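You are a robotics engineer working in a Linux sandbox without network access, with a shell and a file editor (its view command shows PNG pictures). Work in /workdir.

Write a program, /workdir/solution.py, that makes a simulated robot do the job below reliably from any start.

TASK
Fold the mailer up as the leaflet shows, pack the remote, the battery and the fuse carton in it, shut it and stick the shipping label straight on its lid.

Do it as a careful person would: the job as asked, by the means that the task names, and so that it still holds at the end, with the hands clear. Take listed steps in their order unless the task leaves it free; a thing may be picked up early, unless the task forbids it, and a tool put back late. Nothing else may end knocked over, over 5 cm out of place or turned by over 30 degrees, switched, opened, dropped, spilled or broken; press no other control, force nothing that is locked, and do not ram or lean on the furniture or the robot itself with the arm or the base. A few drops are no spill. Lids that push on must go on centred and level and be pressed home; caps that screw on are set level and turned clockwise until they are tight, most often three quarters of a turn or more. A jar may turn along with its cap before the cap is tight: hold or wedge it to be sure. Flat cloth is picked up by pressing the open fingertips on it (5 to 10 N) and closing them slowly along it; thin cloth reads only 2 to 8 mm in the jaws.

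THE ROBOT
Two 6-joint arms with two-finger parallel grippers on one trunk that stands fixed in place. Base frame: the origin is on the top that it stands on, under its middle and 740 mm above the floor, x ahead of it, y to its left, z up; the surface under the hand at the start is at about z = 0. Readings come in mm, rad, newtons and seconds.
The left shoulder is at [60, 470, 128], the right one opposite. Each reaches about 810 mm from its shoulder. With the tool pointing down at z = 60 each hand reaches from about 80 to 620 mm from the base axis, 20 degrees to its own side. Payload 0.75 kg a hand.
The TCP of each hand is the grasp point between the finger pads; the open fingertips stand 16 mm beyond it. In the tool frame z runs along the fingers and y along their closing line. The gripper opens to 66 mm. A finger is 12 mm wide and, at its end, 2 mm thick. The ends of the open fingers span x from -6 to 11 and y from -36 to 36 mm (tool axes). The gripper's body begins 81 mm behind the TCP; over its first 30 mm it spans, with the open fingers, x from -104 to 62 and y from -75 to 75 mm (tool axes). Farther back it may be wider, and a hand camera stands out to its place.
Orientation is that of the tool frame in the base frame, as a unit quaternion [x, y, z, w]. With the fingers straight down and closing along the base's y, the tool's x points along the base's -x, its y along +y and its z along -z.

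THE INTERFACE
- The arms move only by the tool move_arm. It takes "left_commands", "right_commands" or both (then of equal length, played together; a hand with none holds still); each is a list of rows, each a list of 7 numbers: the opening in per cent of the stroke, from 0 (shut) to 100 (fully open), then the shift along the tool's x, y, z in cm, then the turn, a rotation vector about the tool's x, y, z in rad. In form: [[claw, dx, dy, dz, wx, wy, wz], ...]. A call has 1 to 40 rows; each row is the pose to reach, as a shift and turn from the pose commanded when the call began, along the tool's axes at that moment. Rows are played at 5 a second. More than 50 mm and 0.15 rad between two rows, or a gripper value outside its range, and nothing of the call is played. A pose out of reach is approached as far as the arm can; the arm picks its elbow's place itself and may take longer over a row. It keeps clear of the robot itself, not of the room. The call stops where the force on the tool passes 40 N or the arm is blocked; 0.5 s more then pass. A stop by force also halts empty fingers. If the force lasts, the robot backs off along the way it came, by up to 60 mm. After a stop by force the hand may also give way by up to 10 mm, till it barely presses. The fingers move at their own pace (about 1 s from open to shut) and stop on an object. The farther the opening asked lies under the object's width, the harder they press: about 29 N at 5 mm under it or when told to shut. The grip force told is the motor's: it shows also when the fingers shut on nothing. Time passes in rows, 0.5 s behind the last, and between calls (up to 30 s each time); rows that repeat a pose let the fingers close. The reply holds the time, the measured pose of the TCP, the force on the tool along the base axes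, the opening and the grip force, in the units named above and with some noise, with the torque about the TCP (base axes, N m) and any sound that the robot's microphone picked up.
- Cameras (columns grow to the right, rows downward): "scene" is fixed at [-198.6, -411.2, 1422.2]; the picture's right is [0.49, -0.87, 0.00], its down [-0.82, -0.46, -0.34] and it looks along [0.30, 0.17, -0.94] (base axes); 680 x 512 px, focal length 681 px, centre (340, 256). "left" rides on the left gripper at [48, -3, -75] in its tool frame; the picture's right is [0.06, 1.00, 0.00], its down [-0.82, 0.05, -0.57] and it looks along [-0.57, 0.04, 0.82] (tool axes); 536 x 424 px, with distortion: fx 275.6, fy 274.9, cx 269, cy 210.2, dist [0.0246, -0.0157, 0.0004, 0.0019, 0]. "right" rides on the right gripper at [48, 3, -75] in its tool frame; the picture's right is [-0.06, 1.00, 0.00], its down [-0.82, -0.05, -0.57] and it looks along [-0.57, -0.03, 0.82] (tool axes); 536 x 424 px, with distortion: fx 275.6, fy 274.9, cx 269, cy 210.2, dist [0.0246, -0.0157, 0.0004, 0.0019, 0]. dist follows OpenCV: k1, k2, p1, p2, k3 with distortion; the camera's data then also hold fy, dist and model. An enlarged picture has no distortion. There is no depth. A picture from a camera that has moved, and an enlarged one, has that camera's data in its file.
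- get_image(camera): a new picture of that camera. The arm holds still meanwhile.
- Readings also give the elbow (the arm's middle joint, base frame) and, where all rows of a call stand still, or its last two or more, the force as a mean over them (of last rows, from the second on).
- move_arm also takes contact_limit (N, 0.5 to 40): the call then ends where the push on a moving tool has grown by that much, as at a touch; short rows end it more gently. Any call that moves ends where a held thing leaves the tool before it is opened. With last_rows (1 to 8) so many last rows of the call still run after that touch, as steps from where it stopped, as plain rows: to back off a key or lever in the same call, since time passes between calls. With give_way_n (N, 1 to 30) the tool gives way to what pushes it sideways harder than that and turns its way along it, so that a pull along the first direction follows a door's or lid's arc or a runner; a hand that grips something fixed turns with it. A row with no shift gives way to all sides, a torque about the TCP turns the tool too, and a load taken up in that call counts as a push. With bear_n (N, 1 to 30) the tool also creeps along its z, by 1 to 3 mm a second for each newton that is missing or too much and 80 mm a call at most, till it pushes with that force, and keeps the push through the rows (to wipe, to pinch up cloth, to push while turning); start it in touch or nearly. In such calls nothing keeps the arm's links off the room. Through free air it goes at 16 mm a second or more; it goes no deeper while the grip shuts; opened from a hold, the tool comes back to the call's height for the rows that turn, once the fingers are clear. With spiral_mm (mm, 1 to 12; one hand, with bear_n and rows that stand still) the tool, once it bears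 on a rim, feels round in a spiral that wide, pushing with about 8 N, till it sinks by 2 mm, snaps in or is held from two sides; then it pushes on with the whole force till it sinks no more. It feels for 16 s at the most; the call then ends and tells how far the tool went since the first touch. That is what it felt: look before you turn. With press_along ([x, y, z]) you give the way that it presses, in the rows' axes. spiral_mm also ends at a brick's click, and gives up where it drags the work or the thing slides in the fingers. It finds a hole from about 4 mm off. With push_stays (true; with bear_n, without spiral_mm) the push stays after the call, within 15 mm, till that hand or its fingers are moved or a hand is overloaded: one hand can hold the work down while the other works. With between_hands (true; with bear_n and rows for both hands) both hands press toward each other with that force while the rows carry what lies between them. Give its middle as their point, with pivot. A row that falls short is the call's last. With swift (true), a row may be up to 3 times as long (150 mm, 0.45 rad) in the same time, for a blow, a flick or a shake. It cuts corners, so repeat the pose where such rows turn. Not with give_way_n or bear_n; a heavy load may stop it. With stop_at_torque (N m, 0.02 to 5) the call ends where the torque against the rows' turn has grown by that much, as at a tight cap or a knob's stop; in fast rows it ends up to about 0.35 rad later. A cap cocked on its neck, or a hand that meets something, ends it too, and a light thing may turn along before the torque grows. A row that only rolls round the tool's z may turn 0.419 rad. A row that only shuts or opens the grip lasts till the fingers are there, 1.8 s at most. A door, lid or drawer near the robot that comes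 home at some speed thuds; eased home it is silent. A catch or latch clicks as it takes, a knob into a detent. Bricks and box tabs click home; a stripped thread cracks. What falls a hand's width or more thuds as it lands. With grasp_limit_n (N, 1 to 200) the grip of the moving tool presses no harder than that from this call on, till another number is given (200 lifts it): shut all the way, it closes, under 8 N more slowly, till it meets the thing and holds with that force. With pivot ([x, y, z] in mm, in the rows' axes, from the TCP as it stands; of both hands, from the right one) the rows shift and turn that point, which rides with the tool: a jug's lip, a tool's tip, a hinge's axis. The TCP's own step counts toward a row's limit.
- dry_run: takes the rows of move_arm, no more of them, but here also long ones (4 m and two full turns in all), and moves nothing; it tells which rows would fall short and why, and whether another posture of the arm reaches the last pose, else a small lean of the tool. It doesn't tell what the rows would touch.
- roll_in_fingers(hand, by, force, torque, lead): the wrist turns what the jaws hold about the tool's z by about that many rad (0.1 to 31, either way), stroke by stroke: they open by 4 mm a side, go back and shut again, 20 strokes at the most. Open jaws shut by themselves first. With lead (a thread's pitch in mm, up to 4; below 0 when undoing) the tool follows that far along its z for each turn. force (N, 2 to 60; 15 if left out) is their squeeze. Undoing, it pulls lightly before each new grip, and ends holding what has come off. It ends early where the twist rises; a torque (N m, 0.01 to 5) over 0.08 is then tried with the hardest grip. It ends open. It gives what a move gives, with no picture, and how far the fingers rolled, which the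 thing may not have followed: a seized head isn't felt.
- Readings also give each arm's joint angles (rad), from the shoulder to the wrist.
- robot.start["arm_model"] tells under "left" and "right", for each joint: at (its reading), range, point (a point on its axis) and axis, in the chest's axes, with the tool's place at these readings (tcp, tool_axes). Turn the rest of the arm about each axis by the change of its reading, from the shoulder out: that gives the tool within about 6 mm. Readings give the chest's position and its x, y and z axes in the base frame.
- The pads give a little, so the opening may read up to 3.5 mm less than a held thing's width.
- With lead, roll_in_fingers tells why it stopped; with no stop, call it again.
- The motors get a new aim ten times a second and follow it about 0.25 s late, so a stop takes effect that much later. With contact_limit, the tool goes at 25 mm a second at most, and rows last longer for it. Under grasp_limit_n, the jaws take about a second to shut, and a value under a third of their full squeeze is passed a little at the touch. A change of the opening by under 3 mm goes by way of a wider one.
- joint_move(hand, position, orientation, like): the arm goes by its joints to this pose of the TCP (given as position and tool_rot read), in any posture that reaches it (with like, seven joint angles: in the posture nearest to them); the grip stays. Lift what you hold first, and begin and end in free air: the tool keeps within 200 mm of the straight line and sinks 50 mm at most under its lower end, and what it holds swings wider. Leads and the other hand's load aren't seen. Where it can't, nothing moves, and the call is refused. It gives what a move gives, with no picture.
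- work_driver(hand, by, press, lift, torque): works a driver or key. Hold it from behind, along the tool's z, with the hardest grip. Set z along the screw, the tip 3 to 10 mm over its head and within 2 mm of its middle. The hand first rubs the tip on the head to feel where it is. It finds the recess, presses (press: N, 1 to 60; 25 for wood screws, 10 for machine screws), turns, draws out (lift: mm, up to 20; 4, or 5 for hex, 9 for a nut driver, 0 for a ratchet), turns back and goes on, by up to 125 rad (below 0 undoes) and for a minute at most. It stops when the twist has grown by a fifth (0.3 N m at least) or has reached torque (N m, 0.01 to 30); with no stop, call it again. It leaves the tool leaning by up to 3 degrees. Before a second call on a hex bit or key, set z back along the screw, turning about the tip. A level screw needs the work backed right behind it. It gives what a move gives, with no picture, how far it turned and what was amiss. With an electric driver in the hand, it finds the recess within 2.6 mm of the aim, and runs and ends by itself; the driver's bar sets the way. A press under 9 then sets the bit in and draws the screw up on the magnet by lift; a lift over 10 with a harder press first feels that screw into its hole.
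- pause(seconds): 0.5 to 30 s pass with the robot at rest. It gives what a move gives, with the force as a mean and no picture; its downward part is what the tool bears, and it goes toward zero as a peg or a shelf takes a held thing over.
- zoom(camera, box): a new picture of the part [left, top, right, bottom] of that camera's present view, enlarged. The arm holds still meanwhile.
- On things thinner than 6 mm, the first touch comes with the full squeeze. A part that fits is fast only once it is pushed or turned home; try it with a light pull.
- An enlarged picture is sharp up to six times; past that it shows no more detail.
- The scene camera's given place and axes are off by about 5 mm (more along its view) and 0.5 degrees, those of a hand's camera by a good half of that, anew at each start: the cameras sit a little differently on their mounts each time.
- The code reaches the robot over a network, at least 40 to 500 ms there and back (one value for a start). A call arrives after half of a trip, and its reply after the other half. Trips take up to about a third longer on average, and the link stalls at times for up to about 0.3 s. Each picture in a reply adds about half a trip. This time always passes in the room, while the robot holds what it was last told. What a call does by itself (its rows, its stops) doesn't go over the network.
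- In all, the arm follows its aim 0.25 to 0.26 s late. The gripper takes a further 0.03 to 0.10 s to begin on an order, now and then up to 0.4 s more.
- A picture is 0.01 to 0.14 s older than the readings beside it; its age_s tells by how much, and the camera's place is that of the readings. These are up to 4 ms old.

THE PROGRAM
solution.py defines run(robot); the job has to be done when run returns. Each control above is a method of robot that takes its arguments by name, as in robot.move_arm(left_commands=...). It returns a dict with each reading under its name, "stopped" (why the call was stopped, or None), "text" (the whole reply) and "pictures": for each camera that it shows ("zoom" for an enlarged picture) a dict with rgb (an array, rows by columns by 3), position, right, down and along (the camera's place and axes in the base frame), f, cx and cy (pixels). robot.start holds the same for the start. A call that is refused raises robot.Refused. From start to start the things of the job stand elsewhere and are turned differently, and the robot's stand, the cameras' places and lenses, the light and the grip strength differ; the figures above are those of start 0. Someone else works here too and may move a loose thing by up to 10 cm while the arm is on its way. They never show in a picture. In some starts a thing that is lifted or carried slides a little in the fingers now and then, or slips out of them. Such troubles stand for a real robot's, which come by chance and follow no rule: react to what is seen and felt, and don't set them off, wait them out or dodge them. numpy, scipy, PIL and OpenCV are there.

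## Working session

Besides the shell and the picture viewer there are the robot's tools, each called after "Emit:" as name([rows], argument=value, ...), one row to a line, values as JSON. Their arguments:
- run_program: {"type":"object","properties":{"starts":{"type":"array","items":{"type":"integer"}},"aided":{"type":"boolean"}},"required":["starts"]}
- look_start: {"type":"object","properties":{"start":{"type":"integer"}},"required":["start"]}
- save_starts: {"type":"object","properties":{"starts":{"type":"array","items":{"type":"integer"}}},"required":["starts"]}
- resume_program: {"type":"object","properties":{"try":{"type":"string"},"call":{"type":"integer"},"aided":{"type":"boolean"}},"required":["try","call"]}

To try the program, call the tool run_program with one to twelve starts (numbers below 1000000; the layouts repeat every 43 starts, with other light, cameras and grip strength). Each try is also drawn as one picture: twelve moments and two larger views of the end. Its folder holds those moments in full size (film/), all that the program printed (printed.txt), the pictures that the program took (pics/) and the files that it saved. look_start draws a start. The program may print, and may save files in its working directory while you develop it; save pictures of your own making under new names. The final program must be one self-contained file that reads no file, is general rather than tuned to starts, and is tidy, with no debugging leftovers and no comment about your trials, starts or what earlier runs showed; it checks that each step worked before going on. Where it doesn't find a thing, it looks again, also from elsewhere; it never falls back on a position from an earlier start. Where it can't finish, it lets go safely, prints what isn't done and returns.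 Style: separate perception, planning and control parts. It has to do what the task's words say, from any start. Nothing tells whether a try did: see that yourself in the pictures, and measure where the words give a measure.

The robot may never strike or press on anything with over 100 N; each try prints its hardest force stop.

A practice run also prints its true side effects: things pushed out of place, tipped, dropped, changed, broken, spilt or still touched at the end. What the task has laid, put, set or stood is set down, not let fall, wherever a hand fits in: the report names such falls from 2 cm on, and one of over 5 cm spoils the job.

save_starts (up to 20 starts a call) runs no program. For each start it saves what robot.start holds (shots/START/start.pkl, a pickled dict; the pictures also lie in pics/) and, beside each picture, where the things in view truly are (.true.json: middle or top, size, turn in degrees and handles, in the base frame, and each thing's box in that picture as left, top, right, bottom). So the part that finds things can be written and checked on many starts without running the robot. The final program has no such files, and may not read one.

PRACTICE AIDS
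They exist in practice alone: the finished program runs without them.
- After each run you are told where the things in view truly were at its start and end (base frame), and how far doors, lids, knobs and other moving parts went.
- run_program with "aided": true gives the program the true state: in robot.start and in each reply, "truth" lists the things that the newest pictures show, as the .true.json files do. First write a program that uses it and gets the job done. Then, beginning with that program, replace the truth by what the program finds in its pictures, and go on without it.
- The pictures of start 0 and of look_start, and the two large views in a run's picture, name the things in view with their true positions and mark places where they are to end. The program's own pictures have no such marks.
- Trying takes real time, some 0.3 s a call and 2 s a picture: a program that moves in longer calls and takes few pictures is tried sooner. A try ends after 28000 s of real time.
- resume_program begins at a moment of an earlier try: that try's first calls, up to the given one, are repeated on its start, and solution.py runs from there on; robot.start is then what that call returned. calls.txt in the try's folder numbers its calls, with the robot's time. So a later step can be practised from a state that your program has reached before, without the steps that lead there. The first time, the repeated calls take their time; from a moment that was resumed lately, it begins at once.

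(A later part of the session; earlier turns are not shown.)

```bash
cd /workdir && cat src/33_steps.py src/36_handling.py
```

```text
# ---- The folds. Card springs back by nearly half, so each crease is taken far past its final angle and held there.
OUTER, RIM, INNER, WING = ('outer', 1), ('rim', 1), ('inner', 1), ('wing', 1)
BACKWARD = (0, -1)
VARIANT = 0


def touch(panel, point, angles, force=(0, 0, 0), **hand):
    """The way to a point of a panel, with a push; both are given as for the panel lying flat."""
    frame = panel_frame(panel, angles)
    return way(frame(point), push=frame.R @ force, **hand)


def wall_grip(angle, u):
    return touch('front', (u, -109, CARD / 2), {'front': angle}, lean=(8, 0))


def raise_front(plan, angles):
    """Pins the floor, pries the front wall's edge off the table by friction, then gets under it and folds it over."""
    pin, edge = way((-50, 32, 2.5), (30, 30), -90), vec(50, -129.5, 0)
    pry = dict(lean=(0, -10), opening=STROKE, finger=BACKWARD)

    def under(angle, force=0, opening=STROKE):
        return touch('front', (50, -115, 0), {'front': angle}, UP * force, lean=(0, -22), opening=opening, finger=BACKWARD)

    plan.go([way((50, -138, 100), **pry)], [way((110, 20, 110), (20, 22), -90), pin.but(45)], speed=FAST)
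    plan.hold(pin, 27)
    if angles['front'] < 14:
        plan.go([way(edge + (0, -6, z), **pry) for z in (20, 10)], learn=0.4)
        plan.go([way(edge + (0, v, 0), push=(0, force, -5), **pry) for v, force in ((-6, 0), (0, 0), (1, 18))], brace=0.4, speed=30)
        plan.go([touch('front', edge + (0, 1, 0.2), {'front': a}, (0, 18, 4.5 * min(1, a / 12)), **pry)
                 for a in (1.4, 5, *np.linspace(10, 55, 6))], brace=0.4, speed=50)
        plan.go([touch('front', edge - (0, 14, 0), {'front': 55}, **pry)], brace=0.4, speed=80)
    plan.go([way((50, -138, z), (0, -22), 0, STROKE, BACKWARD) for z in (55, 6)])
    plan.go([under(6)] + [under(a, min(5.5, a / 10), np.interp(a, (60, 100), (66, 36))) for a in np.linspace(25, 140, 7)]
            + [under((148, 155)[VARIANT % 2], (5.5, 12)[VARIANT % 2], 34)], brace=0.5, speed=80, wait=(5, 10)[VARIANT // 2 % 2])
    plan.go([under(a, 0, 40) for a in (128, 110, 93, 75)], brace=0.5)
    plan.expect({'front': 84})
    plan.leave([plan.worker.but(50)], [pin, pin.but(95), way((130, 20, 150), (20, 22), -90)])


def raise_back(plan, angles):
    """Breaks the back crease by lifting the floor at the front wall, then folds wall and lid over by a wing."""
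    pin, side_pin = way((60, 100, 2.5), (30, 5), -90), way((222, 10, 2.5), (22, 0), 0, STROKE)
    hook = dict(lean=(22, 18), camera=-20, opening=STROKE, finger=(0.34, 0.94))

    def grip(lift, opening, out=48):
        hinge = Frame((0, 59, CARD / 2), rot_x(-lift * DEG))
        point = hinge(panel_frame('front', angles)((45, -59 - out, CARD / 2)) - hinge.p)
        return way(point, (8, angles['front'] - 90 + lift), 0, opening, push=UP * min(lift / 6, 2.3))

    def under(angle, force=0):
        return touch(WING, (100, 215, 0), {'back': angle}, UP * force, **hook)

    if angles['back'] < 12:
        plan.go([grip(0, 40, 110), grip(0, 40)], [pin.but(110), pin.but(25)], speed=FAST)
        plan.hold(pin, 20)
        plan.go([grip(0, 0)])
        plan.go([grip(a, 0) for a in (10, 20, 32, 45)], speed=80, wait=1.5)
        plan.go([grip(30, 0), grip(20, 0).but()])
        plan.go(helper=[pin, pin.but(4), pin.but(40), side_pin.but(70)])
        plan.go([grip(10, 0).but(), grip(0, 0)], speed=60)
        plan.hold(side_pin, 25)
        plan.go([grip(0, 40)])
        plan.go([grip(0, 40, 100)])
    else:
        plan.go(helper=[side_pin.but(100)], speed=FAST)
        plan.hold(side_pin, 25)
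        plan.go([way((200, 200, 130), **hook)])
    start = max(angles['back'] - 12, 8)
    plan.go([way((125, 215, 115), **hook), way((110, 246, 95), **hook), way((110, 246, 15), **hook)])
    plan.go([under(start)] + [under(a, min(2, a / 25)) for a in np.linspace(start + 17, 151, 10)], brace=0.5, speed=120, wait=(5, 10)[VARIANT // 2 % 2])
    plan.go([under(a) for a in (135, 115, 95, 75)], brace=0.5)
    plan.expect({'back': 82})
    plan.leave([way((195, 105, 190), **hook)], [side_pin, side_pin.but(30)])


def fold_ears(plan, angles):
    """Pins the floor, with the hand keeping the lid back, and pushes this side's ears in with shut fingers."""
    pin, aside = way((40, 25, 2.5), (10, 10), 90), way((190, -20, 130), (22, -5), 60)
    over, low = way((45, -15, 100), (10, -5), 90), way((40, -8, 25), (10, 0), 90)
    between = way((185, -10, 110), (30, 0), 10)
    plan.go([between] * 3, [aside, over, low], speed=FAST)
    plan.hold(pin, 25)
    for wall, end, postures in (('back', 1, ((40, 28), (0, -8), (20, 40))), ('front', -1, ((30, 28), (0, 0), (10, 10)))):
        ear = wall + ' ear', 1

        def behind(angle, out=None, height=24, force=0):
            point = (95 + (out or np.interp(angle, (0, 60), (50, 43))), end * (59 + height), -4)
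            *lean, camera = (np.interp(angle, (0, 60), some) for some in postures)
            slope = 64 if wall == 'back' else np.interp(angle, (0, 20, 90, 120), (angles[wall], 82, 80, 68))
            return touch(ear, point, {ear: angle, wall: slope}, UP * force, lean=lean, camera=camera)

        if angles[ear] < EAR_IN:
            start = min(angles[ear], 40) - 28
            plan.go([behind(start + 50, 80, 88), behind(start, 72, 88), behind(start, 58, 70), behind(start, 54)], learn=0.3)
            plan.go([behind(a, force=2.3 * (a > 10)) for a in np.linspace(start + 28, 142, 9)], brace=0.5, speed=70, wait=3)
            plan.go([behind(a) for a in (125, 106, 86, 65)] + [behind(50, 65, 40), behind(40, 75, 88)], brace=0.5, speed=100)
            plan.expect({ear: 85, wall: min(angles[wall], 70)})
    plan.leave([between] * 4, [pin, low, over, aside])


def under_side(outer, curl, u, force=0, v=0):
    return touch(INNER, (u, v, 0), {OUTER: outer, RIM: curl / 2, INNER: curl / 2}, UP * force,
                 lean=(22, -8 * min(1, outer / 45)), camera=90, opening=STROKE, finger=(1, 0))


def break_side(plan, angles):
    """The helper lifts the mailer by its front wall, so that the worker gets under the side and bends it up."""
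    def grip(up, opening, force=0):
        return wall_grip(88, 26).but(up, opening, -UP * force)

    found = wall_grip(angles['front'], 26)
    plan.go([way((256, -25, z), (20, 0), 90, STROKE, (1, 0)) for z in (130, 70, 8)],
            [BESIDE, found.but(50, 40), found.but(0, 40)], speed=FAST)
    for helper, speed in ((grip(0, 25), 160), (grip(0, 0), 160), (grip(30, 0), 60)):
        plan.go(helper=[helper], speed=speed)
    plan.go([under_side(4, 0, 238, v=-25)], speed=60)
    plan.go([under_side(a, 5, u, force, -25) for a, u, force in ((15, 234, 1), (30, 230, 1.5), (45, 228, 1.5), (60, 228, 1.5))],
            [grip(15, 0), grip(0, 0, 6), grip(0, 0, 7)], speed=70, wait=0.5)
    plan.go([under_side(40, 0, 228), under_side(16, 0, 234), under_side(14, 0, 262)], [grip(0, 0)])
    plan.go(helper=[grip(0, 30)])
    plan.expect({OUTER: 24, 'front': 84})
    plan.leave([plan.worker.but(60)], [grip(50, 30), BESIDE])


def square_walls(plan, back):
    """The helper brings front and back wall upright, so that their ears fit under the rim. Gives its way out."""
    def nudge(angle, out=58):
        return touch('front', (65, -59 - out, 0), {'front': angle}, lean=(15, 0), camera=10, opening=50, finger=BACKWARD)

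    def prop(angle, out=156, u=106):
        return touch(WING, (u, 59 + out, 0), {'back': angle}, lean=(22, 10), camera=-20, opening=STROKE, finger=(0.34, 0.94))

    plan.go(helper=[nudge(75, 100), nudge(66), nudge(92)], speed=100)
    plan.go(helper=[nudge(78), nudge(80, 100), prop(100, 215, 175), prop(back - 10, 215, 165),
                    prop(back - 11, 175, 135), prop(back - 10)])
    plan.go(helper=[prop(78), prop(88)], speed=60)
    return [prop(78), prop(76, 175, 135), prop(76, 215, 165), prop(76, 215, 245)]


def roll_side(plan, angles):
    """Raises this side, rolls its inner wall over the ears, and rocks the tabs into their slots."""
    pin = way((50, -5, 2.5), (8, -5), 90)

    def tip(finger, u, z, lean, opening, inward=0, down=4):
        return way((u, -2, z), (lean, -9), 88, opening, (finger, 0), (-inward, 0, -down))

    over = [tip(1, 98, 121, 22, 40, 2, 0), tip(1, 78, 116, 22, 34, 3, 1), tip(1, 61, 106, 22, 34, 3, 3),
            tip(1, 53, 90, 22, 30, 2), tip(1, 52, 80, 22, 30, 1)]
    outer, curl = angles[OUTER], angles[RIM] + angles[INNER]
    if curl > 62:
        rise = [touch(OUTER, (163, -2, -7), {OUTER: a}, lean=np.interp(a, (40, 80), (34, 20)) * vec(1, 0), camera=88,
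                      opening=STROKE, finger=(1, 0)) for a in np.linspace(outer - 5, 78, 4)]
        entry = [Way(rise[0].frame.shifted(by), STROKE) for by in ((45, 0, 95), (25, 0, 35), (0, 0, 0))]
    else:
        entry = [under_side(outer - 10, curl - 6, u) for u in (262, 234)]
        entry.insert(0, entry[0].but(max(130 - entry[0].frame.p[2], 0)))
        rise = [under_side(a, curl + 5, u, 1.4) for a, u in ((30, 230), (45, 226), (60, 222), (75, 220)) if a > outer]
        # At the end the inner finger takes over from the outer one, which then straddles the outer wall.
        rise += over[int(max(curl, 0) / 20):] + [tip(1, 52, 80, 22, 20, 1), tip(1, 52, 80, 20, 8, 1), tip(-1, 46, 84, 10, 8, 1)]
        rise += [tip(-1, 50, 94, 6, opening, 1, 3) for opening in (8, 18, 28, 38, 48, 58, 66)]
    plan.go(entry[:2], [way((190, -20, 130), (22, -5), 70), pin.but(98)], speed=FAST)
    plan.hold(pin, 25)
    plan.go(entry[2:] + rise, brace=0.5, speed=85)
    plan.go([tip(-1, 52, 80, 20, 66), tip(-1, 54, 78, 19, 56)], brace=0.5, speed=60)
    plan.go(helper=[pin, pin.but(6), way((75, -8, 85), (12, -5), 90), way((130, -20, 110), (15, -5), 90)])
    way_out = square_walls(plan, angles['back']) if min(angles['front'], angles['back']) < 85 else []
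    plan.go([tip(-1, *spot) for spot in ((50, 70, 18, 52), (52, 62, 13, 48), (54, 54, 8, 45), (58, 48, 4, 41), (63, 42, 2, 36))], speed=50)
    plan.go([tip(-1, *spot) for spot in ((69, 38, 2, 30), (76, 36, 2, 23), (82, 35, 3, 17), (88, 35, 4, 12))], speed=50)
    plan.go([tip(0, 95, 35, 4, 0)])
    plan.go([tip(0, 95, 35, 4, 0, down=force) for force in (14, 24)])
    plan.go([tip(0, 95, 35, -12, 0, down=24)], turn=0.3)
    plan.go([tip(0, 95, 35, -8, 16, down=0)])
    plan.go([tip(0, 95, 35, 4, opening, down=0) for opening in (20, 45)])
    plan.expect({OUTER: 90, RIM: 82, INNER: 98, ('front ear', 1): 90, ('back ear', 1): 90, 'front': 85, 'back': 86})
    plan.done.add(('latched', plan.hand))
    plan.leave([plan.worker.but(80), way((200, -20, 150), (15, -5), 80, STROKE)], way_out)


def seat_rims(plan, angles):
    """Both hands press the rims down, which drives the tabs home."""
    spot = way((93, -18, 74), (11, -6))
    plan.go([spot.but(40), spot.but(14)], [spot.but(40), spot.but(14)], learn=0.4)
    for ways, how in (([spot.but(1), spot.but(push=-UP * 15)], dict(speed=40)), ([spot.but(push=-UP * 27)], dict(wait=0.5))):
        plan.go(ways, ways, **how)
    plan.leave([spot.but(1), spot.but(30)], [spot.but(1), spot.but(30)])
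    plan.expect({(name, s): 90 for name in ('rim', 'inner') for s in (1, -1)})
    plan.done.add('seated')


def fold_wing(plan, angles):
    """Pins the floor, pushes this side's wing in with one finger and pinches it against the lid."""
    pin, aside = way((5, -13, 2.5), (2, -8), 90), way((190, -65, 130), (15, -8), 90)
    before = way((15, -65, 100), (2, -8), 90)

    def behind(angle, opening=STROKE, out=48, force=0):
        return touch(WING, (87.2 + out, 194, 0), {**angles, WING: angle}, UP * force, lean=(55, 8), opening=opening, finger=BACKWARD)

    start, between = angles[WING], way((220, 10, 150), (25, 8), 0, STROKE)
    plan.go([between, behind(start + 30, out=110)], [aside, before, pin.but(92)], speed=FAST)
    plan.hold(pin, 25)
    plan.go([behind(start - 25, out=90), behind(start - 25, out=54)], learn=0.3)
    plan.go([behind(a, force=3 * (a > start + 10)) for a in np.linspace(start, 115, 7)], brace=0.5, speed=70)
    plan.go([behind(a, 48 * np.sin(a * DEG) + 5 + (160 - a) * 0.3) for a in np.linspace(125, 160, 5)], speed=50, wait=1.5)
    plan.go([behind(140, 50), behind(120), behind(100), behind(80), behind(60, out=70), behind(40, out=110)], brace=0.5, speed=110)
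    plan.expect({WING: 91})
    plan.leave([between], [pin, pin.but(92), before, aside])


RIM_PIN = way((95.5, -10, 75), (47, 9), -90)
RIM_APPROACH = [way((200, -20, 140), (25, 8), -90), way((125, -10, 97), (47, 9), -90)]


def on_tuck(rise, tuck, out, lean, force=0, back=90, u=-45):
    """The way to the tuck flap's outer face, for the lid standing `rise` degrees above level."""
    return touch('tuck', (u, 244.5 + out, -1), {'back': back, 'lid': 180 - back - rise, 'tuck': tuck}, UP * force, lean=lean)


def crease_lid(plan, angles):
    """Holds the box by a rim, lays the lid down, bends the tuck flap over the front wall and then on by its edge."""
    def on_edge(rise, tuck, lean, ahead=0):
        edge = panel_frame('tuck', {'back': 90, 'lid': 90 - rise, 'tuck': tuck})((-45, 309.3, 0))
        return way(edge - (0, 22 * np.tan((27 + lean) * DEG) + 1.5 + ahead, 22), (32, lean), push=vec(0, 3.5, -1) * (not ahead))

    start, bent = 180 - angles['back'] - angles['lid'], angles['tuck']
    plan.go([way((220, 80, 220), (25, 10))] + [on_tuck(start + 10, bent, 50, (38, 12), 0, angles['back'], u) for u in (160, 15)],
            RIM_APPROACH, speed=FAST, learn=0.4)
    plan.hold(RIM_PIN, 26)
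    plan.go([on_tuck(rise, bent, np.interp(rise, (0, 90), (42, 50)), (32 + rise / 15, rise / 4 - 10), 2, u=rise * 0.66 - 45)
             for rise in (90, 80, 70, 60, 48, 36, 24, 12, 2) if rise < start + 5], brace=1, speed=80)
    plan.go([on_tuck(rise, max(tuck, bent), 48, (32, -12), 6) for rise, tuck in ((2, 20), (3, 40), (5, 60))], brace=1, speed=50, wait=1.5)
    plan.go([on_tuck(rise, tuck, 48, (32, -5)) for rise, tuck in ((4, 35), (15, 25), (30, 22), (42, 20))], brace=1, speed=120)
    plan.go([on_edge(50, 20, 0, 25), on_edge(34, 28, 8, 20)], brace=1, speed=120)
    plan.go([on_edge(*stage) for stage in ((34, 34, 8), (38, 55, 5), (44, 75, 0), (50, 95, -5), (56, 114, -8))], brace=1, speed=45, wait=1.5)
    plan.go([on_edge(52, 90, -8, 1), on_edge(47, 66, -8, 1), on_edge(47, 60, -10, 20)], brace=1, speed=100)
    plan.expect({'lid': 45, 'tuck': 61})
    plan.leave([way((130, -115, 160), (25, -8))], [RIM_PIN, RIM_PIN.but(15), *RIM_APPROACH[::-1]])


def tuck_in(plan, angles):
    """Holds the box by a rim, folds the tuck flap under and lowers the lid till the flap is behind the front wall."""
    start, bent = 180 - angles['back'] - angles['lid'], angles['tuck']
    plan.go([on_tuck(start, bent - 25, 50, (32, -10), 0, angles['back'], u) for u in (120, -45)], RIM_APPROACH, speed=FAST, learn=0.3)
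    plan.hold(RIM_PIN, 26)
    plan.go([on_tuck(rise, tuck, 46, (32, np.interp(tuck - rise, (30, 85), (-10, -22))), (tuck - bent) / 12, 88)
             for rise, tuck in ((start, bent), (start - 4, 85), (42, 100), (42, 113), (32, 112), (24, 109))], brace=1, speed=45)
    plan.go([on_tuck(23, 85, 42, (32, -22), 0, 88), way((-20, -95, 110), (20, -15))], brace=1)
    plan.expect({'lid': 70, 'tuck': 98})
    plan.leave([way((120, -95, 170), (15, -10))], [RIM_PIN, RIM_PIN.but(15), *RIM_APPROACH[::-1]])


def press_lid(plan, angles):
    """Pushes the lid home."""
    def on_lid(rise, force=0):
        return touch('lid', (0, 229.5, -1), {'back': 88, 'lid': 92 - rise}, UP * force, lean=(15, 0))

    start = 180 - angles['back'] - angles['lid']
    plan.go([on_lid(start + 12).but(20), on_lid(start + 8)], RIM_APPROACH, speed=FAST)
    plan.hold(RIM_PIN, 20)
    plan.go([on_lid(rise) for rise in np.linspace(start, 3, 3)], speed=60)
    plan.go([on_lid(-1, 10)], wait=2)
    plan.expect({'lid': 181 - angles['back'], 'tuck': 86})
    plan.leave([on_lid(0), on_lid(0).but(50)], [RIM_PIN, RIM_PIN.but(15), *RIM_APPROACH[::-1]])


# The least angles at which a fold counts as made.
WALL_UP, WALL_STILL_UP, EAR_IN, WING_IN, TUCK_BENT = 68, 56, 70, 82, 48


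def tuck_is_in(angles):
    """Whether the tuck flap's edge is behind the front wall and below its top."""
    edge = panel_frame('front', angles).local(panel_frame('tuck', angles)((0, 309.3, CARD / 2)))
    return edge[1] > -130 and edge[2] > 0


def next_step(mailer):
    """The leaflet's first step that is still to do and the hands that may do it; None once the mailer is shut."""
    angles = mailer.angles
    open_sides = [hand for hand in HANDS if ('latched', hand) not in mailer.done]
    for wall, step in (('front', raise_front), ('back', raise_back)):
        ears_out = max(angles[wall + ' ear', s] for s in (1, -1)) < 30
        if len(open_sides) == 2 and ears_out and angles[wall] < WALL_UP:
            return step, HANDS
    for hand in open_sides:
        if min(angles[ear, SIDE[hand]] for ear in ('front ear', 'back ear')) < EAR_IN and angles['outer', SIDE[hand]] < 14:
            return fold_ears, [hand]
    if open_sides:
        raised = [hand for hand in open_sides if angles['outer', SIDE[hand]] >= 14]
        return (roll_side, raised) if raised else (break_side, open_sides)
    if 'seated' not in mailer.done:
        return seat_rims, HANDS[:1]
    for hand in HANDS:
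        if angles['wing', SIDE[hand]] < WING_IN and angles['lid'] < 30:
            return fold_wing, [hand]
    if not tuck_is_in(angles):
        return (tuck_in if angles['tuck'] > TUCK_BENT else crease_lid), HANDS
    return (press_lid, HANDS) if angles['back'] + angles['lid'] < 177 else (None, ())


def next_plans(mailer):
    step, hands = next_step(mailer)
    plans = [Plan(hand) for hand in hands]
    for plan in plans:
        step(plan, as_seen_by(plan.hand, mailer.angles))
    return plans


# ---- Looking round, and handling the items and the label
SURVEY = [way((250, -150, 260), (5, 0), -90, STROKE), way((165, 0, 165), (25, -20), -35, STROKE), HOME,
          way((160, 40, 160), (15, 15), 35, STROKE), way((270, 70, 270), (5, 0), 90, STROKE)]
CLOSE_SURVEY = [way((150, -30, 100), (20, -25), -35, STROKE), way((135, 40, 90), (3, -6), -6, STROKE),
                way((160, 130, 120), (15, 28), 35, STROKE), way((190, 20, 100), (31, 5), 0, STROKE), HOME]
WIDE_SURVEY = [way((u, v, 280), camera=camera, opening=STROKE) for u, v, camera in ((420, 60, -90), (200, -120, 45))]
PACKING_PLACES = {'remote': 0, 'battery': -54, 'fuse carton': 55}


def near_shoulder(hand, goal, height):
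    """A way on the line from the shoulder to the goal, close enough in for the arm to swing round freely."""
    out = (goal.frame.p - SHOULDER[hand])[:2]
    return Way(Frame((*(SHOULDER[hand][:2] + unit(out) * np.clip(np.linalg.norm(out), 270, 330)), height), goal.frame.R), goal.opening)


def with_mailer(room, mailer):
    points = mailer.frame(mailer.points())
    for name, low, high in (('walls', 12, 80), ('lid', 80, 260)):
        some = points[(points[:, 2] > low) & (points[:, 2] <= high)]
        if len(some):
            room = room.adding(name, map_discs(some, 6), some[:, 2].max())
    return room


def item_grip(lean=10):
    return way((0, 0, 6), (0, -lean), 90, STROKE)


def best_item_grip(room, name, item):
    """The hand for an item, the item's frame turned to suit that hand, and the hand's lean."""
    def merit(option):
        hand, frame, lean = option
        ways = {hand: [item_grip(lean).but(up).placed(frame) for up in (0, 60)]}
        near = np.linalg.norm(item.p - SHOULDER[hand])
        return min(room.without(*ITEMS).slack(ways)[0], 8) + min(reach_slack(ways)[0], 60) / 30 - lean / 3 - near / 100

    return max(product(HANDS, (item, item @ on_table(0, 0, np.pi)), (10, 19)), key=merit)


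def best_viewpoint(room, hand, point, height, camera):
    """A way from which the hand's camera sees the point clear of the fingers, turned as nearly as can be as asked."""
    def viewpoint(bearing, lean):
        R = hand_axes(unit((SHOULDER[hand] - point)[:2]) * lean, bearing)
        return Way(Frame(point + R @ (0.22 * height - 25, 0, -height), R), STROKE)

    def merit(option):
        return min(room.slack({hand: [viewpoint(*option)]})[0], AMPLE) - abs(option[0] - camera) / 30 - option[1] / 10

    return viewpoint(*max(product(camera + np.arange(-180, 180, 30), (0, 15, 30)), key=merit))


def parking_place(room, name, hand, item, lean, wanted):
    """A frame for an item that is clear of the points where room is wanted, and can be got to in a straight line."""
    here = pose_of(item)
    poses = here + corners(np.arange(-300, 301, 20), np.arange(-300, 301, 20), np.arange(-60, 61, 30) * DEG)
    others, outline = room.without(name), along_edges(rectangle(ITEMS[name]), 20)[0]
    ways = {hand: [item_grip(lean)]}
    clear = Room().adding('wanted', map_discs(wanted, 12), 100).gaps(carried(outline, poses)).min(1)
    slack = [others.slack(ways, poses, outline), clear - 20]
    slack += [others.slack({hand: [item_grip(lean).but(40)]}, here + (poses - here) * share, outline + UP * 40) + 10
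              for share in (0.25, 0.5, 0.75)]
    score = np.minimum(np.min(slack, 0), 20) - np.linalg.norm((poses - here) * (1, 1, 40), axis=1) / 25
    return on_table(*poses[score.argmax()])


def packing_ways(name, hand, lean):
    """The way into the box and the place to let go. The small items go in tilted, so the fingers clear the walls."""
    u, width = PACKING_PLACES[name], ITEMS[name][0]
    tilt = -np.sign(u) * 16 * DEG
    put = item_grip(lean).but(opening=width - 5).placed(Frame((u, 4, 3.5 + abs(np.sin(tilt)) * width / 2), rot_y(tilt)))
    beside = way((200, -60, 125), (5, -12), 90, put.opening).on_side_of(hand)
    return [beside] + [Way(Frame(p, put.frame.R), put.opening) for p in ((u / 2, -50, 112), (u * 0.6, 0, 104))] + [put.but(22)], put


LABEL_GRIPS = {(bend, s * skew, camera) for (bend, skew), s, camera in product(((60, 0), (55, 25), (45, 45), (35, 65)), (1, -1), (0, 180))}


def label_pinch(skew):
    """Where on the label the fingers pinch, turned so that the hand comes from -y."""
    return on_table(12 * np.sin(skew * DEG), FEEDER_LIP - 5 - 6 * abs(np.sin(skew * DEG)), skew * DEG)


def peel_label(bend, skew, camera):
    """Ways in the label's frame: to its free end, under it to bend it up and pinch it, and off the feeder."""
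    lip = Frame((0, FEEDER_LIP, 0))
    pinch = lip @ Frame(R=rot_x(-bend * DEG)) @ lip.inverse() @ label_pinch(skew) @ way((0, 0, 0), (0, -90), camera).frame

    def lower_tip(y, z, opening):
        return Way(pinch.shifted(vec(0, y, z) + rot_x(-bend * DEG) @ UP * opening / 2), opening)

    return ([lower_tip(-30, z, 60) for z in (60, -20)],
            [lower_tip(*spot) for spot in ((-10, -18, 60), (-8, -11, 50), (-4, -4, 40))]
            + [lower_tip(0, 0, opening) for opening in (30, 22, 14, 7, 0, 0)],
            [lower_tip(10, 21, 0), lower_tip(35, 76, 0)])


def stick_label(plan, target, skew, camera):
    """Holds the lid down, lets the label's far end touch, lays it back, draws the finger out and wipes it down."""
    pinch, s = target @ label_pinch(skew), SIDE[plan.hand]
    free = label_pinch(skew).local(rectangle(LABEL))[:, 1].max()
    pin = way((68, target.p[1], target.p[2] - 1), (42, 7), -90)

    def lower_tip(v, z, opening=0):
        return way((0, v, z), (0, -42), camera, opening, BACKWARD).placed(pinch).on_side_of(plan.hand)

    def wipe(u, v, up=0):
        return way(target((u, v, up - 2)) * (s, 1, 1), (20, 0), push=-UP * 6 * (not up))

    plan.go([lower_tip(20, free + 45)], [way((200, 0, 150), (25, 5), -90), pin.but(30)])
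    plan.hold(pin, 14)
    plan.go([lower_tip(0.3 * free, 0.75 * free + 10)], learn=0.4)
    plan.go([lower_tip(0.32 * free, 0.75 * free), lower_tip(0.22 * free, 0.43 * free), lower_tip(7, 6)], speed=40)
    plan.go([lower_tip(7, 6, opening) for opening in (8, 16, 24)] + [lower_tip(-34, 9, 24), lower_tip(-44, 36, 24)], speed=40)
    plan.go([wipe(0, 30, 60)], by_joints=True)
    plan.go([wipe(0, 30, 12)], learn=0.3)
    strokes = [(0, 30), (0, -35), (12, -35), (12, 35), (23, 35), (23, -35), (-12, -35), (-12, 35), (-23, 35), (-23, -35)]
    plan.go([wipe(*spot) for spot in strokes], speed=60)
    plan.leave([wipe(-23, -35, 40)], [pin, pin.but(30), way((200, 0, 150), (25, 5), -90)])


def hands_apart(plan):
    """About the least gap between the hands at the ends of a plan's moves."""
    now, gaps = {hand: HOME.on_side_of(hand) for hand in HANDS}, []
    for ways, _ in plan.moves:
        now.update({hand: some[-1] for hand, some in ways.items()})
        gaps.append(np.linalg.norm(now['left'].points()[:, None] - now['right'].points(), axis=-1).min())
    return min(gaps)


def label_place(mailer):
    """The label's frame on the shut lid, in the mailer's frame."""
    return Frame(panel_frame('lid', mailer.angles)((15, 187, 0)))


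def label_plan(mailer, hand, grip, turns):
    plan = Plan(hand)
    stick_label(plan, label_place(mailer) @ on_table(0, 0, turns * np.pi), *grip[1:])
    return plan


def label_options(room, label, mailer):
    """Ways to take the label and stick it on, as (merit, hand, grip, half turns on the lid), the best first."""
    options, around = [], with_mailer(room, mailer)
    for hand, grip in product(HANDS, LABEL_GRIPS):
        near, pinch, off = ([w.placed(label) for w in ways] for ways in peel_label(*grip))
        slack = min(around.without('feeder').slack({hand: near + pinch[-1:] + off})[0],
                    around.gaps(np.concatenate([w.frame(GRIPPER_WIRE) for w in near + pinch])).min() - 8)
        for turns in (0, 1) if slack > -40 else ():
            plan = label_plan(mailer, hand, grip, turns)
            least = min(slack, room.slack(plan.ways(), pose_of(mailer.frame)[None])[0], hands_apart(plan) - 15, AMPLE)
            options.append((least - abs(grip[1]) / 8 - 2 * turns, hand, grip, turns))
    return sorted(options, reverse=True)


def last_steps(room, mailer, items, label):
    """As coming_steps, for all that follows the folding: shutting, labelling and packing."""
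    shut = mailer.changed(on_table(*BEST_STATION), {'back': 90, 'lid': 90, 'tuck': 90})
    ways = [label_plan(shut, *option[1:]).ways() for option in label_options(room, label, shut)[:1]]
    for name, item in items.items():
        hand, _, lean = best_item_grip(room, name, item)
        ways.append({hand: packing_ways(name, hand, lean)[0]})
    steps = list(coming_steps(mailer))
    return steps[:1] + [([some], mailer.points()) for some in ways] + steps[1:]
```

```bash
cd /workdir && cat src/40_control.py src/50_job.py
```

```text
# ======================================================================
# Control
# ======================================================================
class Blocked(Exception):
    """A force stopped the hands."""


class CannotGoOn(Exception):
    """The job can't be finished."""


class Arm:
    """Turns true hand frames into commands, allowing for the joints' errors, friction and give."""
    PLAY = vec(2.8, 16, 9.2, 3.3, 4, 3.3) / 1000
    STIFFNESS = vec(170, 270, 320, 65, 200, 50) * 1000

    def __init__(self, hand, reply):
        self.hand, self.model = hand, ArmModel(hand)
        self.read(reply)
        self.mount = self.told_mount = (self.tcp @ Frame(TIP)).inverse() @ View(reply['pictures'][hand]).frame
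        self.sent = self.tcp
        self.aim = Way(self.frame, min(self.width, STROKE))
        self.wanted, self.lean, self.bias = self.q, np.zeros(6), np.zeros(6)

    def read(self, reply):
        self.tcp = Frame(reply[self.hand + '_position'], Rotation.from_quat(reply[self.hand + '_tool_rot']).as_matrix())
        self.q = inverse(self.hand, self.tcp)
        self.width = reply[self.hand + '_width']

    @property
    def frame(self):
        return self.model.frame(self.q)

    def command(self, way):
        q = self.model.angles(way.frame)
        give = np.zeros(6)
        if way.push.any():
            here = forward(self.hand, q)(TIP)
            levers = np.array([forward(self.hand, q + d)(TIP) - here for d in np.eye(6) * 1e-4]) / 1e-4
            give = levers @ way.push / self.STIFFNESS
        pressing_in_place = way.push.any() and np.allclose(q, self.wanted, atol=1e-6)
        self.lean = np.clip(self.lean + (q - self.wanted) / 0.0015, -1, 1) * (not pressing_in_place)
        self.wanted = q
        out = np.linalg.norm((way.frame((0, 0, -150)) - SHOULDER[self.hand])[:2])
        sag = vec(0, (400 - out) * 3e-5, 0, 0, 0, 0)
        return forward(self.hand, q + self.lean * self.PLAY + give + sag - self.bias)

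    def camera(self, q):
        return self.model.frame(q) @ self.model.camera_turn @ self.mount

    def by_joints(self, ways):
        """The same ways with others between them, so that each joint turns evenly."""
        route = [self.aim]
        for goal in ways:
            ends = route[-1].frame, goal.frame
            a, b = map(self.model.angles, ends)
            count = int(np.abs(b - a).max() / 0.14) + 2
            for q, z in zip(np.linspace(a, b, count)[1:-1], np.linspace(ends[0].p[2], ends[1].p[2], count)[1:-1]):
                frame = self.model.frame(q)
                route.append(Way(frame.shifted(UP * max(z - frame.p[2], 0)), goal.opening))
            route.append(goal)
        return route[1:]

    def rest(self):
        """The command that leaves the joints where they are, with no pull against their friction."""
        self.lean = np.zeros(6)
        return self.command(self.aim)

    def rows(self, commands):
        origin, self.sent = self.sent.inverse(), commands[-1][0]
        steps = [(origin @ frame, np.clip(opening / STROKE, 0, 1) * 100) for frame, opening in commands]
        return [[float(x) for x in (claw, *step.p / 10, *rot_vector(step.R))] for step, claw in steps]


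def rows_between(pairs, shift, turn):
    gaps = [a.inverse() @ b for a, b in pairs]
    size = max(max(np.linalg.norm(g.p) / shift, np.linalg.norm(rot_vector(g.R)) / turn) for g in gaps)
    return max(1, int(np.ceil(size - 0.02)))


class Rig:
    """Both arms, the cameras and the microphone."""

    def __init__(self, robot):
        self.robot, self.clicks = robot, 0
        self.arms = {hand: Arm(hand, robot.start) for hand in HANDS}
        self.scene = View(robot.start['pictures']['scene'])

    def __getitem__(self, hand):
        return self.arms[hand]

    def commands(self, ways, speed, turn):
        """Each hand's commanded frame and opening, row by row."""
        commands = {hand: [(self[hand].sent, self[hand].aim.opening)] for hand in HANDS}
        legs = max(map(len, ways.values()), default=1)
        for i in range(legs):
            last = {hand: self[hand].aim for hand in HANDS}
            goal = {hand: ways[hand][i] if i < len(ways.get(hand, ())) else last[hand] for hand in HANDS}
            ends = [(last[hand].frame, goal[hand].frame) for hand in HANDS]
            count = rows_between(ends, speed / 5, turn / 5)
            eased = [count - 0.45, count - 0.13] if i == legs - 1 and rows_between(ends, 9, 0.04) > count else []
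            for k in vec(*range(1, count), *eased, count) / count:
                pairs = []
                for hand, arm in self.arms.items():
                    a, b = last[hand], goal[hand]
                    arm.aim = Way(a.frame.toward(b.frame, k), b.opening, a.push + (b.push - a.push) * k)
                    pairs.append((commands[hand][-1][0], arm.command(arm.aim) if hand in ways else arm.rest()))
                parts = rows_between(pairs, 49, 0.148)
                for hand, (a, b) in zip(HANDS, pairs):
                    commands[hand] += [(a.toward(b, (j + 1) / parts), goal[hand].opening) for j in range(parts)]
        return {hand: rows[1:] for hand, rows in commands.items()}

    def play(self, commands):
        first = 0
        while first < len(commands['left']):
            reply = self.robot.move_arm(**{hand + '_commands': self[hand].rows(commands[hand][first:first + 40]) for hand in HANDS})
            self.clicks += (reply.get('heard') or '').count('click')
            for arm in self.arms.values():
                arm.read(reply)
                if reply['stopped']:
                    arm.sent = arm.tcp
            row = re.search(r'stopped in row (\d+).*left the tool', reply['text'])
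            if reply['stopped'] and not row:
                for arm in self.arms.values():
                    arm.wanted, arm.aim = arm.q, Way(arm.frame, arm.aim.opening)
                raise Blocked(reply['stopped'])
            first += max(1, int(row[1]) - 1) if row else 40

    def move(self, ways, speed=160, turn=0.68, learn=0, wait=0, by_joints=False):
        """Takes the hands through their ways together, at mm and rad a second; learns that share of the final error."""
        if by_joints:
            ways = {hand: self[hand].by_joints(some) for hand, some in ways.items()}
        self.play(self.commands(ways, speed, turn))
        for hand in ways:
            if not self[hand].aim.push.any():
                self[hand].bias += learn * np.clip(self[hand].q - self[hand].wanted, -0.015, 0.015)
        if wait:
            self.play({hand: rows * int(wait * 5) for hand, rows in self.commands({}, speed, turn).items()})

    def perform(self, moves, frame=Frame()):
        for ways, how in moves:
            self.move({hand: [w.placed(frame) for w in some] for hand, some in ways.items()}, **how)

    def swing(self, hand, *ways, learn=0):
        self.move({hand: ways}, FAST, 0.73, learn, by_joints=True)

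    def let_go(self):
        """Both hands ease off, open a little and rise."""
        loose = {hand: Way(arm.frame, min(arm.width + 12, STROKE)) for hand, arm in self.arms.items()}
        self.move({hand: [w] * 3 + [w.but(max(170 - w.frame.p[2], 0))] for hand, w in loose.items()}, speed=80)

    def look(self, hand):
        """A view from a hand's camera, with the frame that it truly has."""
        arm = self[hand]
        view = View(self.robot.get_image(camera=hand)['pictures'][hand])
        view.hand, view.q = hand, inverse(hand, view.frame @ arm.told_mount.inverse() @ Frame(-TIP))
        view.frame = arm.camera(view.q)
        if arm.mount is not arm.told_mount:
            self.hide_fingers(view)
        return view

    def hide_fingers(self, view):
        arm = self[view.hand]
        for finger in both_fingers(FINGER, arm.width):
            view.hide((view.frame @ arm.mount.inverse())(finger))

    def overview(self):
        """The scene camera's view of the table, enlarged."""
        at = self.scene.project(corners((-60, 700), (-600, 600), [0]))
        height, width = self.scene.free.shape
        box = [int(x) for x in (*np.maximum(at.min(0), 0), *np.minimum(at.max(0), (width, height)))]
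        return View(self.robot.zoom(camera='scene', box=box)['pictures']['zoom'], self.scene.frame)


# ======================================================================
# The job: look, do the next step, look whether it worked
# ======================================================================
class Job:
    TRIES = 4

    def __init__(self, robot):
        self.rig, self.tries, self.rounds = Rig(robot), Counter(), []
        self.mailer = self.label = self.fixed = None
        self.items = {}

    def count(self, *what, most=TRIES):
        self.tries[what] += 1
        if self.tries[what] > most:
            raise CannotGoOn('this kept failing: ' + ' '.join(what).replace('_', ' '))

    @property
    def room(self):
        return furnish(self.fixed, self.items, self.label)

    def go_home(self):
        self.rig.move({hand: [HOME.on_side_of(hand).placed(self.station)] for hand in HANDS}, FAST, 0.73, by_joints=True)

    @property
    def from_home(self):
        station = self.station
        return max(np.linalg.norm(self.rig[hand].aim.frame.p - HOME.on_side_of(hand).placed(station).frame.p) for hand in HANDS)

    @property
    def station(self):
        """The frame nearest to the mailer's in which both hands have room to stand by."""
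        here = pose_of(self.mailer.frame)
        poses = np.r_[[here], STATIONS] if abs(wrap(here[2] - BEST_STATION[2])) < 0.7 else STATIONS
        slack = self.fixed.slack({hand: [HOME.on_side_of(hand)] for hand in HANDS}, poses)
        return on_table(*poses[np.argmin(np.linalg.norm((poses - here)[:, :2], axis=1) + np.abs(poses[:, 2] - BEST_STATION[2])
                                         + 50 * np.maximum(-5 - slack, 0))])

    # ---- Looking
    def look_from(self, ways, frame):
        views = []
        for w in ways:
            self.rig.move({hand: [w.on_side_of(hand).placed(frame)] for hand in HANDS}, FAST, learn=0.4 * (w is not HOME))
            views += [self.rig.look(hand) for hand in HANDS]
        return views

    def calibrate(self, views):
        """Learns the arms' errors from views of the flat mailer, and with them its exact place."""
        rig = self.rig
        self.rounds.append([])
        for _ in range(2):
            found = [(view, locate_camera(view, self.mailer.frame)) for view in views]
            self.rounds[-1] = [(view.hand, view.q, *place) for view, place in found if place]
            models, shift = fit_arms(self.rounds, {hand: rig[hand].mount for hand in HANDS})
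            self.mailer = Mailer(shift @ self.mailer.frame)
            for hand, arm in rig.arms.items():
                arm.model, arm.aim = models[hand], Way(models[hand].frame(arm.wanted), arm.aim.opening)
            for view in views:
                view.frame = rig[view.hand].camera(view.q)
            if len(self.rounds[-1]) > 0.8 * len(views):
                break

    def survey(self):
        """Finds the mailer, the items, the label and the free table."""
        rig, middle = self.rig, on_table(*BEST_STATION)
        views, overviews = [], []
        for w in SURVEY:
            views += self.look_from([w], middle)
            if w in (SURVEY[0], SURVEY[-1]):
                overviews.append(rig.overview())
        for hand, arm in rig.arms.items():
            arm.mount = fit_mount([view for view in views if view.hand == hand], arm.mount, STROKE)
        for view in views:
            rig.hide_fingers(view)
        blank = next(filter(None, map(find_blank, overviews + [rig.scene] + views)), None)
        if blank is None:
            raise CannotGoOn('the mailer is not to be seen')
        self.mailer = Mailer(blank)
        self.calibrate(views)
        located = next(filter(None, (locate_camera(view, self.mailer.frame, 0.15) for view in overviews)), None)
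        for view in overviews + [rig.scene] if located else ():
            view.frame = located[0]
        views += overviews
        found = {name: self.search(name, views) for name in (*ITEMS, 'label')}
        self.label, self.items = found.pop('label'), found
        self.fixed = fixtures(clear_table(views + [rig.scene]), self.mailer, self.items, self.label)

    def search(self, name, views):
        """A thing's rough frame; more views from elsewhere are added till it shows."""
        for w in [None, *WIDE_SURVEY, SURVEY[0], SURVEY[-1]]:
            if w:
                self.go_home()
                views += self.look_from([w], on_table(*BEST_STATION)) + [self.rig.overview()]
            frame = search_thing(views, name)
            if frame:
                return frame
        raise CannotGoOn(f'the {name} is not to be seen')

    def look_closely(self, hand, name, rough, height, camera):
        """A thing's exact frame, or None, from a hand's camera over where it was last seen."""
        viewpoint = best_viewpoint(with_mailer(self.room, self.mailer), hand, rough.p, height, camera)
        if np.linalg.norm(viewpoint.frame.p - self.rig[hand].frame.p) > 200:
            self.rig.swing(hand, near_shoulder(hand, viewpoint, 220))
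        self.rig.swing(hand, viewpoint)
        return find_thing(self.rig.look(hand), name)

    def withdraw(self, hand):
        aim = self.rig[hand].aim
        self.rig.move({hand: [aim.but(max(110 - aim.frame.p[2], 0)), near_shoulder(hand, aim, 220)]}, FAST)
        self.go_home()

    def observe(self, expected):
        """Sees from both hands where the mailer stands and how far its creases are folded."""
        before, self.mailer = self.mailer, expected
        for _ in range(3):
            if self.from_home > 30:
                self.go_home()
            self.mailer, doubt = fit_mailer([self.rig.look(hand) for hand in HANDS], expected.changed(self.mailer.frame), before)
            if doubt < SURE and self.from_home < 45:
                return
            if doubt > SURE and before.angles['front'] < WALL_STILL_UP:
                self.mailer = before = before.changed(find_blank(self.rig.overview()))
        if doubt > 4 * SURE:
            raise CannotGoOn('the mailer is not to be made out')

    def attempt(self, moves, frame=Frame()):
        try:
            self.rig.perform(moves, frame)
        except Blocked:
            self.rig.let_go()

    # ---- Items
    def pick_up(self, name):
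        """Grips an item and lifts it a little. Gives the hand, the item's frame on the table and the hand's lean."""
        rig, height = self.rig, 170
        while True:
            self.count('pick up', name, most=14)
            last = self.items[name]
            hand, frame, lean = best_item_grip(with_mailer(self.room, self.mailer), name, last)
            seen = self.look_closely(hand, name, frame, height, frame.yaw / DEG + 90)
            if seen is None:
                if height == 170:
                    self.withdraw(hand)
                    self.items[name] = self.search(name, [rig.overview()])
                    self.go_home()
                height = 170
                continue
            self.items[name] = seen
            if height == 170 or np.linalg.norm(seen.p - last.p) > 15:
                height = 85
                continue
            frame = on_table(*seen.p[:2], frame.yaw + wrap(2 * (seen.yaw - frame.yaw)) / 2)
            grip, width = item_grip(lean).placed(frame), ITEMS[name][0]
            rig.swing(hand, grip.but(35), learn=0.4)
            rig.move({hand: [grip]}, speed=60)
            rig.move({hand: [grip.but(opening=width - 5)]})
            rig.move({hand: [grip.but(32, width - 5)]}, speed=100)
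            if self.holds(hand, name):
                return hand, frame, lean
            rig.move({hand: [grip.but(2, width - 5)] + [grip.but(2)] * 3 + [grip.but(60)]}, speed=100)
            height = 170

    def holds(self, hand, name):
        return -4.2 < self.rig[hand].width - ITEMS[name][0] < 3

    def clear_items(self, wanted):
        """Sets aside the items that lie where these points have to go."""
        for name in self.items:
            if self.room.only(name).gaps(wanted).min() < 14:
                hand, frame, lean = self.pick_up(name)
                place = parking_place(with_mailer(self.room, self.mailer), name, hand, frame, lean, wanted[wanted[:, 2] < 35])
                grip = item_grip(lean).but(opening=ITEMS[name][0] - 5).placed(place)
                self.rig.move({hand: [grip.but(30)]})
                self.rig.move({hand: [grip.but(0.5)]}, speed=60)
                self.rig.move({hand: [grip.but(0.5, STROKE)]})
                self.items[name] = place
                self.withdraw(hand)

    def pack(self):
        rig, fixed = self.rig, self.room.without(*ITEMS)
        self.slide_to(best_station(fixed, last_steps(fixed, self.mailer, self.items, self.label)))
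        while self.items:
            name = next(iter(self.items))
            self.count('pack', name)
            hand, _, lean = self.pick_up(name)
            way_in, put = packing_ways(name, hand, lean)
            way_in, put = [w.placed(self.mailer.frame) for w in way_in], put.placed(self.mailer.frame)
            rig.move({hand: [near_shoulder(hand, rig[hand].aim, 110)]})
            rig.swing(hand, way_in[0])
            if self.holds(hand, name):
                rig.move({hand: way_in[1:-1]}, learn=0.3)
                self.note(hand)
                rig.move({hand: way_in[-1:]}, speed=90, learn=0.3)
                rig.move({hand: [put]}, speed=40)
                if self.holds(hand, name):
                    del self.items[name]
                rig.move({hand: [put.but(opening=put.opening + 11)]})
                rig.move({hand: [w.but(opening=put.opening + 11) for w in way_in[::-1]]}, FAST)
            self.observe(self.mailer)

    def note(self, hand):
        pass

    # ---- Folding
    def slide_to(self, goal):
        """Moves the mailer to a pose, after the items that are in its way or in that of the coming steps."""
        while np.linalg.norm(wrap((pose_of(self.mailer.frame) - goal) / (1000, 1000, 1)) * (1000, 1000, 150)) > 12:
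            self.count('slide the mailer', most=14)
            mailer, flat = self.mailer, self.mailer.angles['front'] < WALL_STILL_UP
            path = slide_path(self.room, mailer, goal)
            fixed = self.room.without(*ITEMS)
            end, moves = cage(fixed, path) if flat else tow(fixed, mailer, path)
            if end < 1:
                return
            later = [carried(swept(choices[0]), goal[None])[0] for choices, _ in coming_steps(mailer, 9 * flat)]
            self.clear_items(np.concatenate([*carried(mailer.points(), path), *(swept(ways) for ways, _ in moves), *later]))
            self.attempt(moves)
            self.observe(mailer.changed(on_table(*path[end])))

    def set_up(self):
        """Brings the flat mailer to where both arms can work on it, and calibrates them there."""
        self.go_home()
        self.slide_to(best_station(self.room.without(*ITEMS), coming_steps(self.mailer)))
        pose = pose_of(self.station)[None]
        ways = [w for w in CLOSE_SURVEY if w is HOME or self.room.slack({hand: [w.on_side_of(hand)] for hand in HANDS}, pose)[0] > 0]
        self.calibrate(self.look_from(ways, self.station))

    def best_plan(self, pose):
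        fixed = self.room.without(*ITEMS)
        return max(((fixed.slack(plan.ways(), pose[None])[0], plan) for plan in next_plans(self.mailer)), key=lambda pair: pair[0])

    def do_step(self, step):
        slack, plan = self.best_plan(pose_of(self.mailer.frame))
        if slack < 0 and step is not press_lid and self.mailer.angles['lid'] < 30:
            goal = best_station(self.room.without(*ITEMS), coming_steps(self.mailer))
            if self.best_plan(goal)[0] > slack + 5:
                self.slide_to(goal)
                slack, plan = self.best_plan(pose_of(self.mailer.frame))
        self.count(step.__name__, plan.hand)
        self.clear_items(self.mailer.frame(swept(plan.ways())))
        clicks = self.rig.clicks
        self.attempt(plan.moves, self.mailer.frame)
        self.observe(self.mailer.changed(None, plan.result))
        if step is not roll_side or self.side_is_shut(plan.hand, self.rig.clicks > clicks):
            self.mailer.done |= plan.done

    def side_is_shut(self, hand, clicked):
        angles = as_seen_by(hand, self.mailer.angles)
        return angles[OUTER] > 80 and angles[RIM] + angles[INNER] > (150 if clicked else 168)

    def fold(self):
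        while (step := next_step(self.mailer)[0]) not in (crease_lid, tuck_in, press_lid, None):
            self.do_step(step)

    def shut(self):
        while step := next_step(self.mailer)[0]:
            self.do_step(step)

    # ---- The label
    def stick(self):
        rig, refused = self.rig, []
        while True:
            self.count('take the label', most=6)
            hand = min(HANDS, key=lambda hand: np.linalg.norm(self.label.p - SHOULDER[hand]))
            seen = self.look_closely(hand, 'label', self.label, 100, -90 * SIDE[hand])
            if seen is None:
                self.withdraw(hand)
                self.label = self.search('label', [rig.overview()])
                continue
            self.label = seen
            options = [option for option in label_options(self.room, seen, self.mailer) if option[1:3] not in refused]
            if not options:
                raise CannotGoOn('no hand can get at the label')
            if options[0][1] != hand:
                self.withdraw(hand)
            _, hand, grip, turns = options[0]
            near, pinch, off = ([w.placed(seen) for w in ways] for ways in peel_label(*grip))
            rig.swing(hand, near_shoulder(hand, near[0], 240))
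            rig.move({hand: near}, learn=0.4)
            if np.linalg.norm(rig[hand].frame.p - near[-1].frame.p) < 7:
                break
            refused.append((hand, grip))
            rig.move({hand: near[:1]})
            self.withdraw(hand)
        self.note(hand)
        rig.move({hand: pinch}, speed=35)
        rig.move({hand: off}, speed=40)
        plan = label_plan(self.mailer, hand, grip, turns)
        rig.move({hand: [off[-1].but(50)]})
        rig.swing(hand, plan.ways()[hand][0].but(30).placed(self.mailer.frame))
        self.note(OTHER[hand])
        rig.perform(plan.moves, self.mailer.frame)
        self.observe(self.mailer)


def run(robot):
    job = Job(robot)
    stages = [(job.survey, 'finding the things'), (job.set_up, 'placing the mailer'), (job.fold, 'folding the mailer'),
              (job.pack, 'packing the items'), (job.shut, 'shutting the lid'), (job.stick, 'sticking the label on')]
    for i, (stage, _) in enumerate(stages):
        try:
            stage()
        except (CannotGoOn, Blocked, robot.Refused) as reason:
            print(f'Stopped: {reason}. Not done: {", ".join(name for _, name in stages[i:])}.')
            job.rig.let_go()
            return
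```

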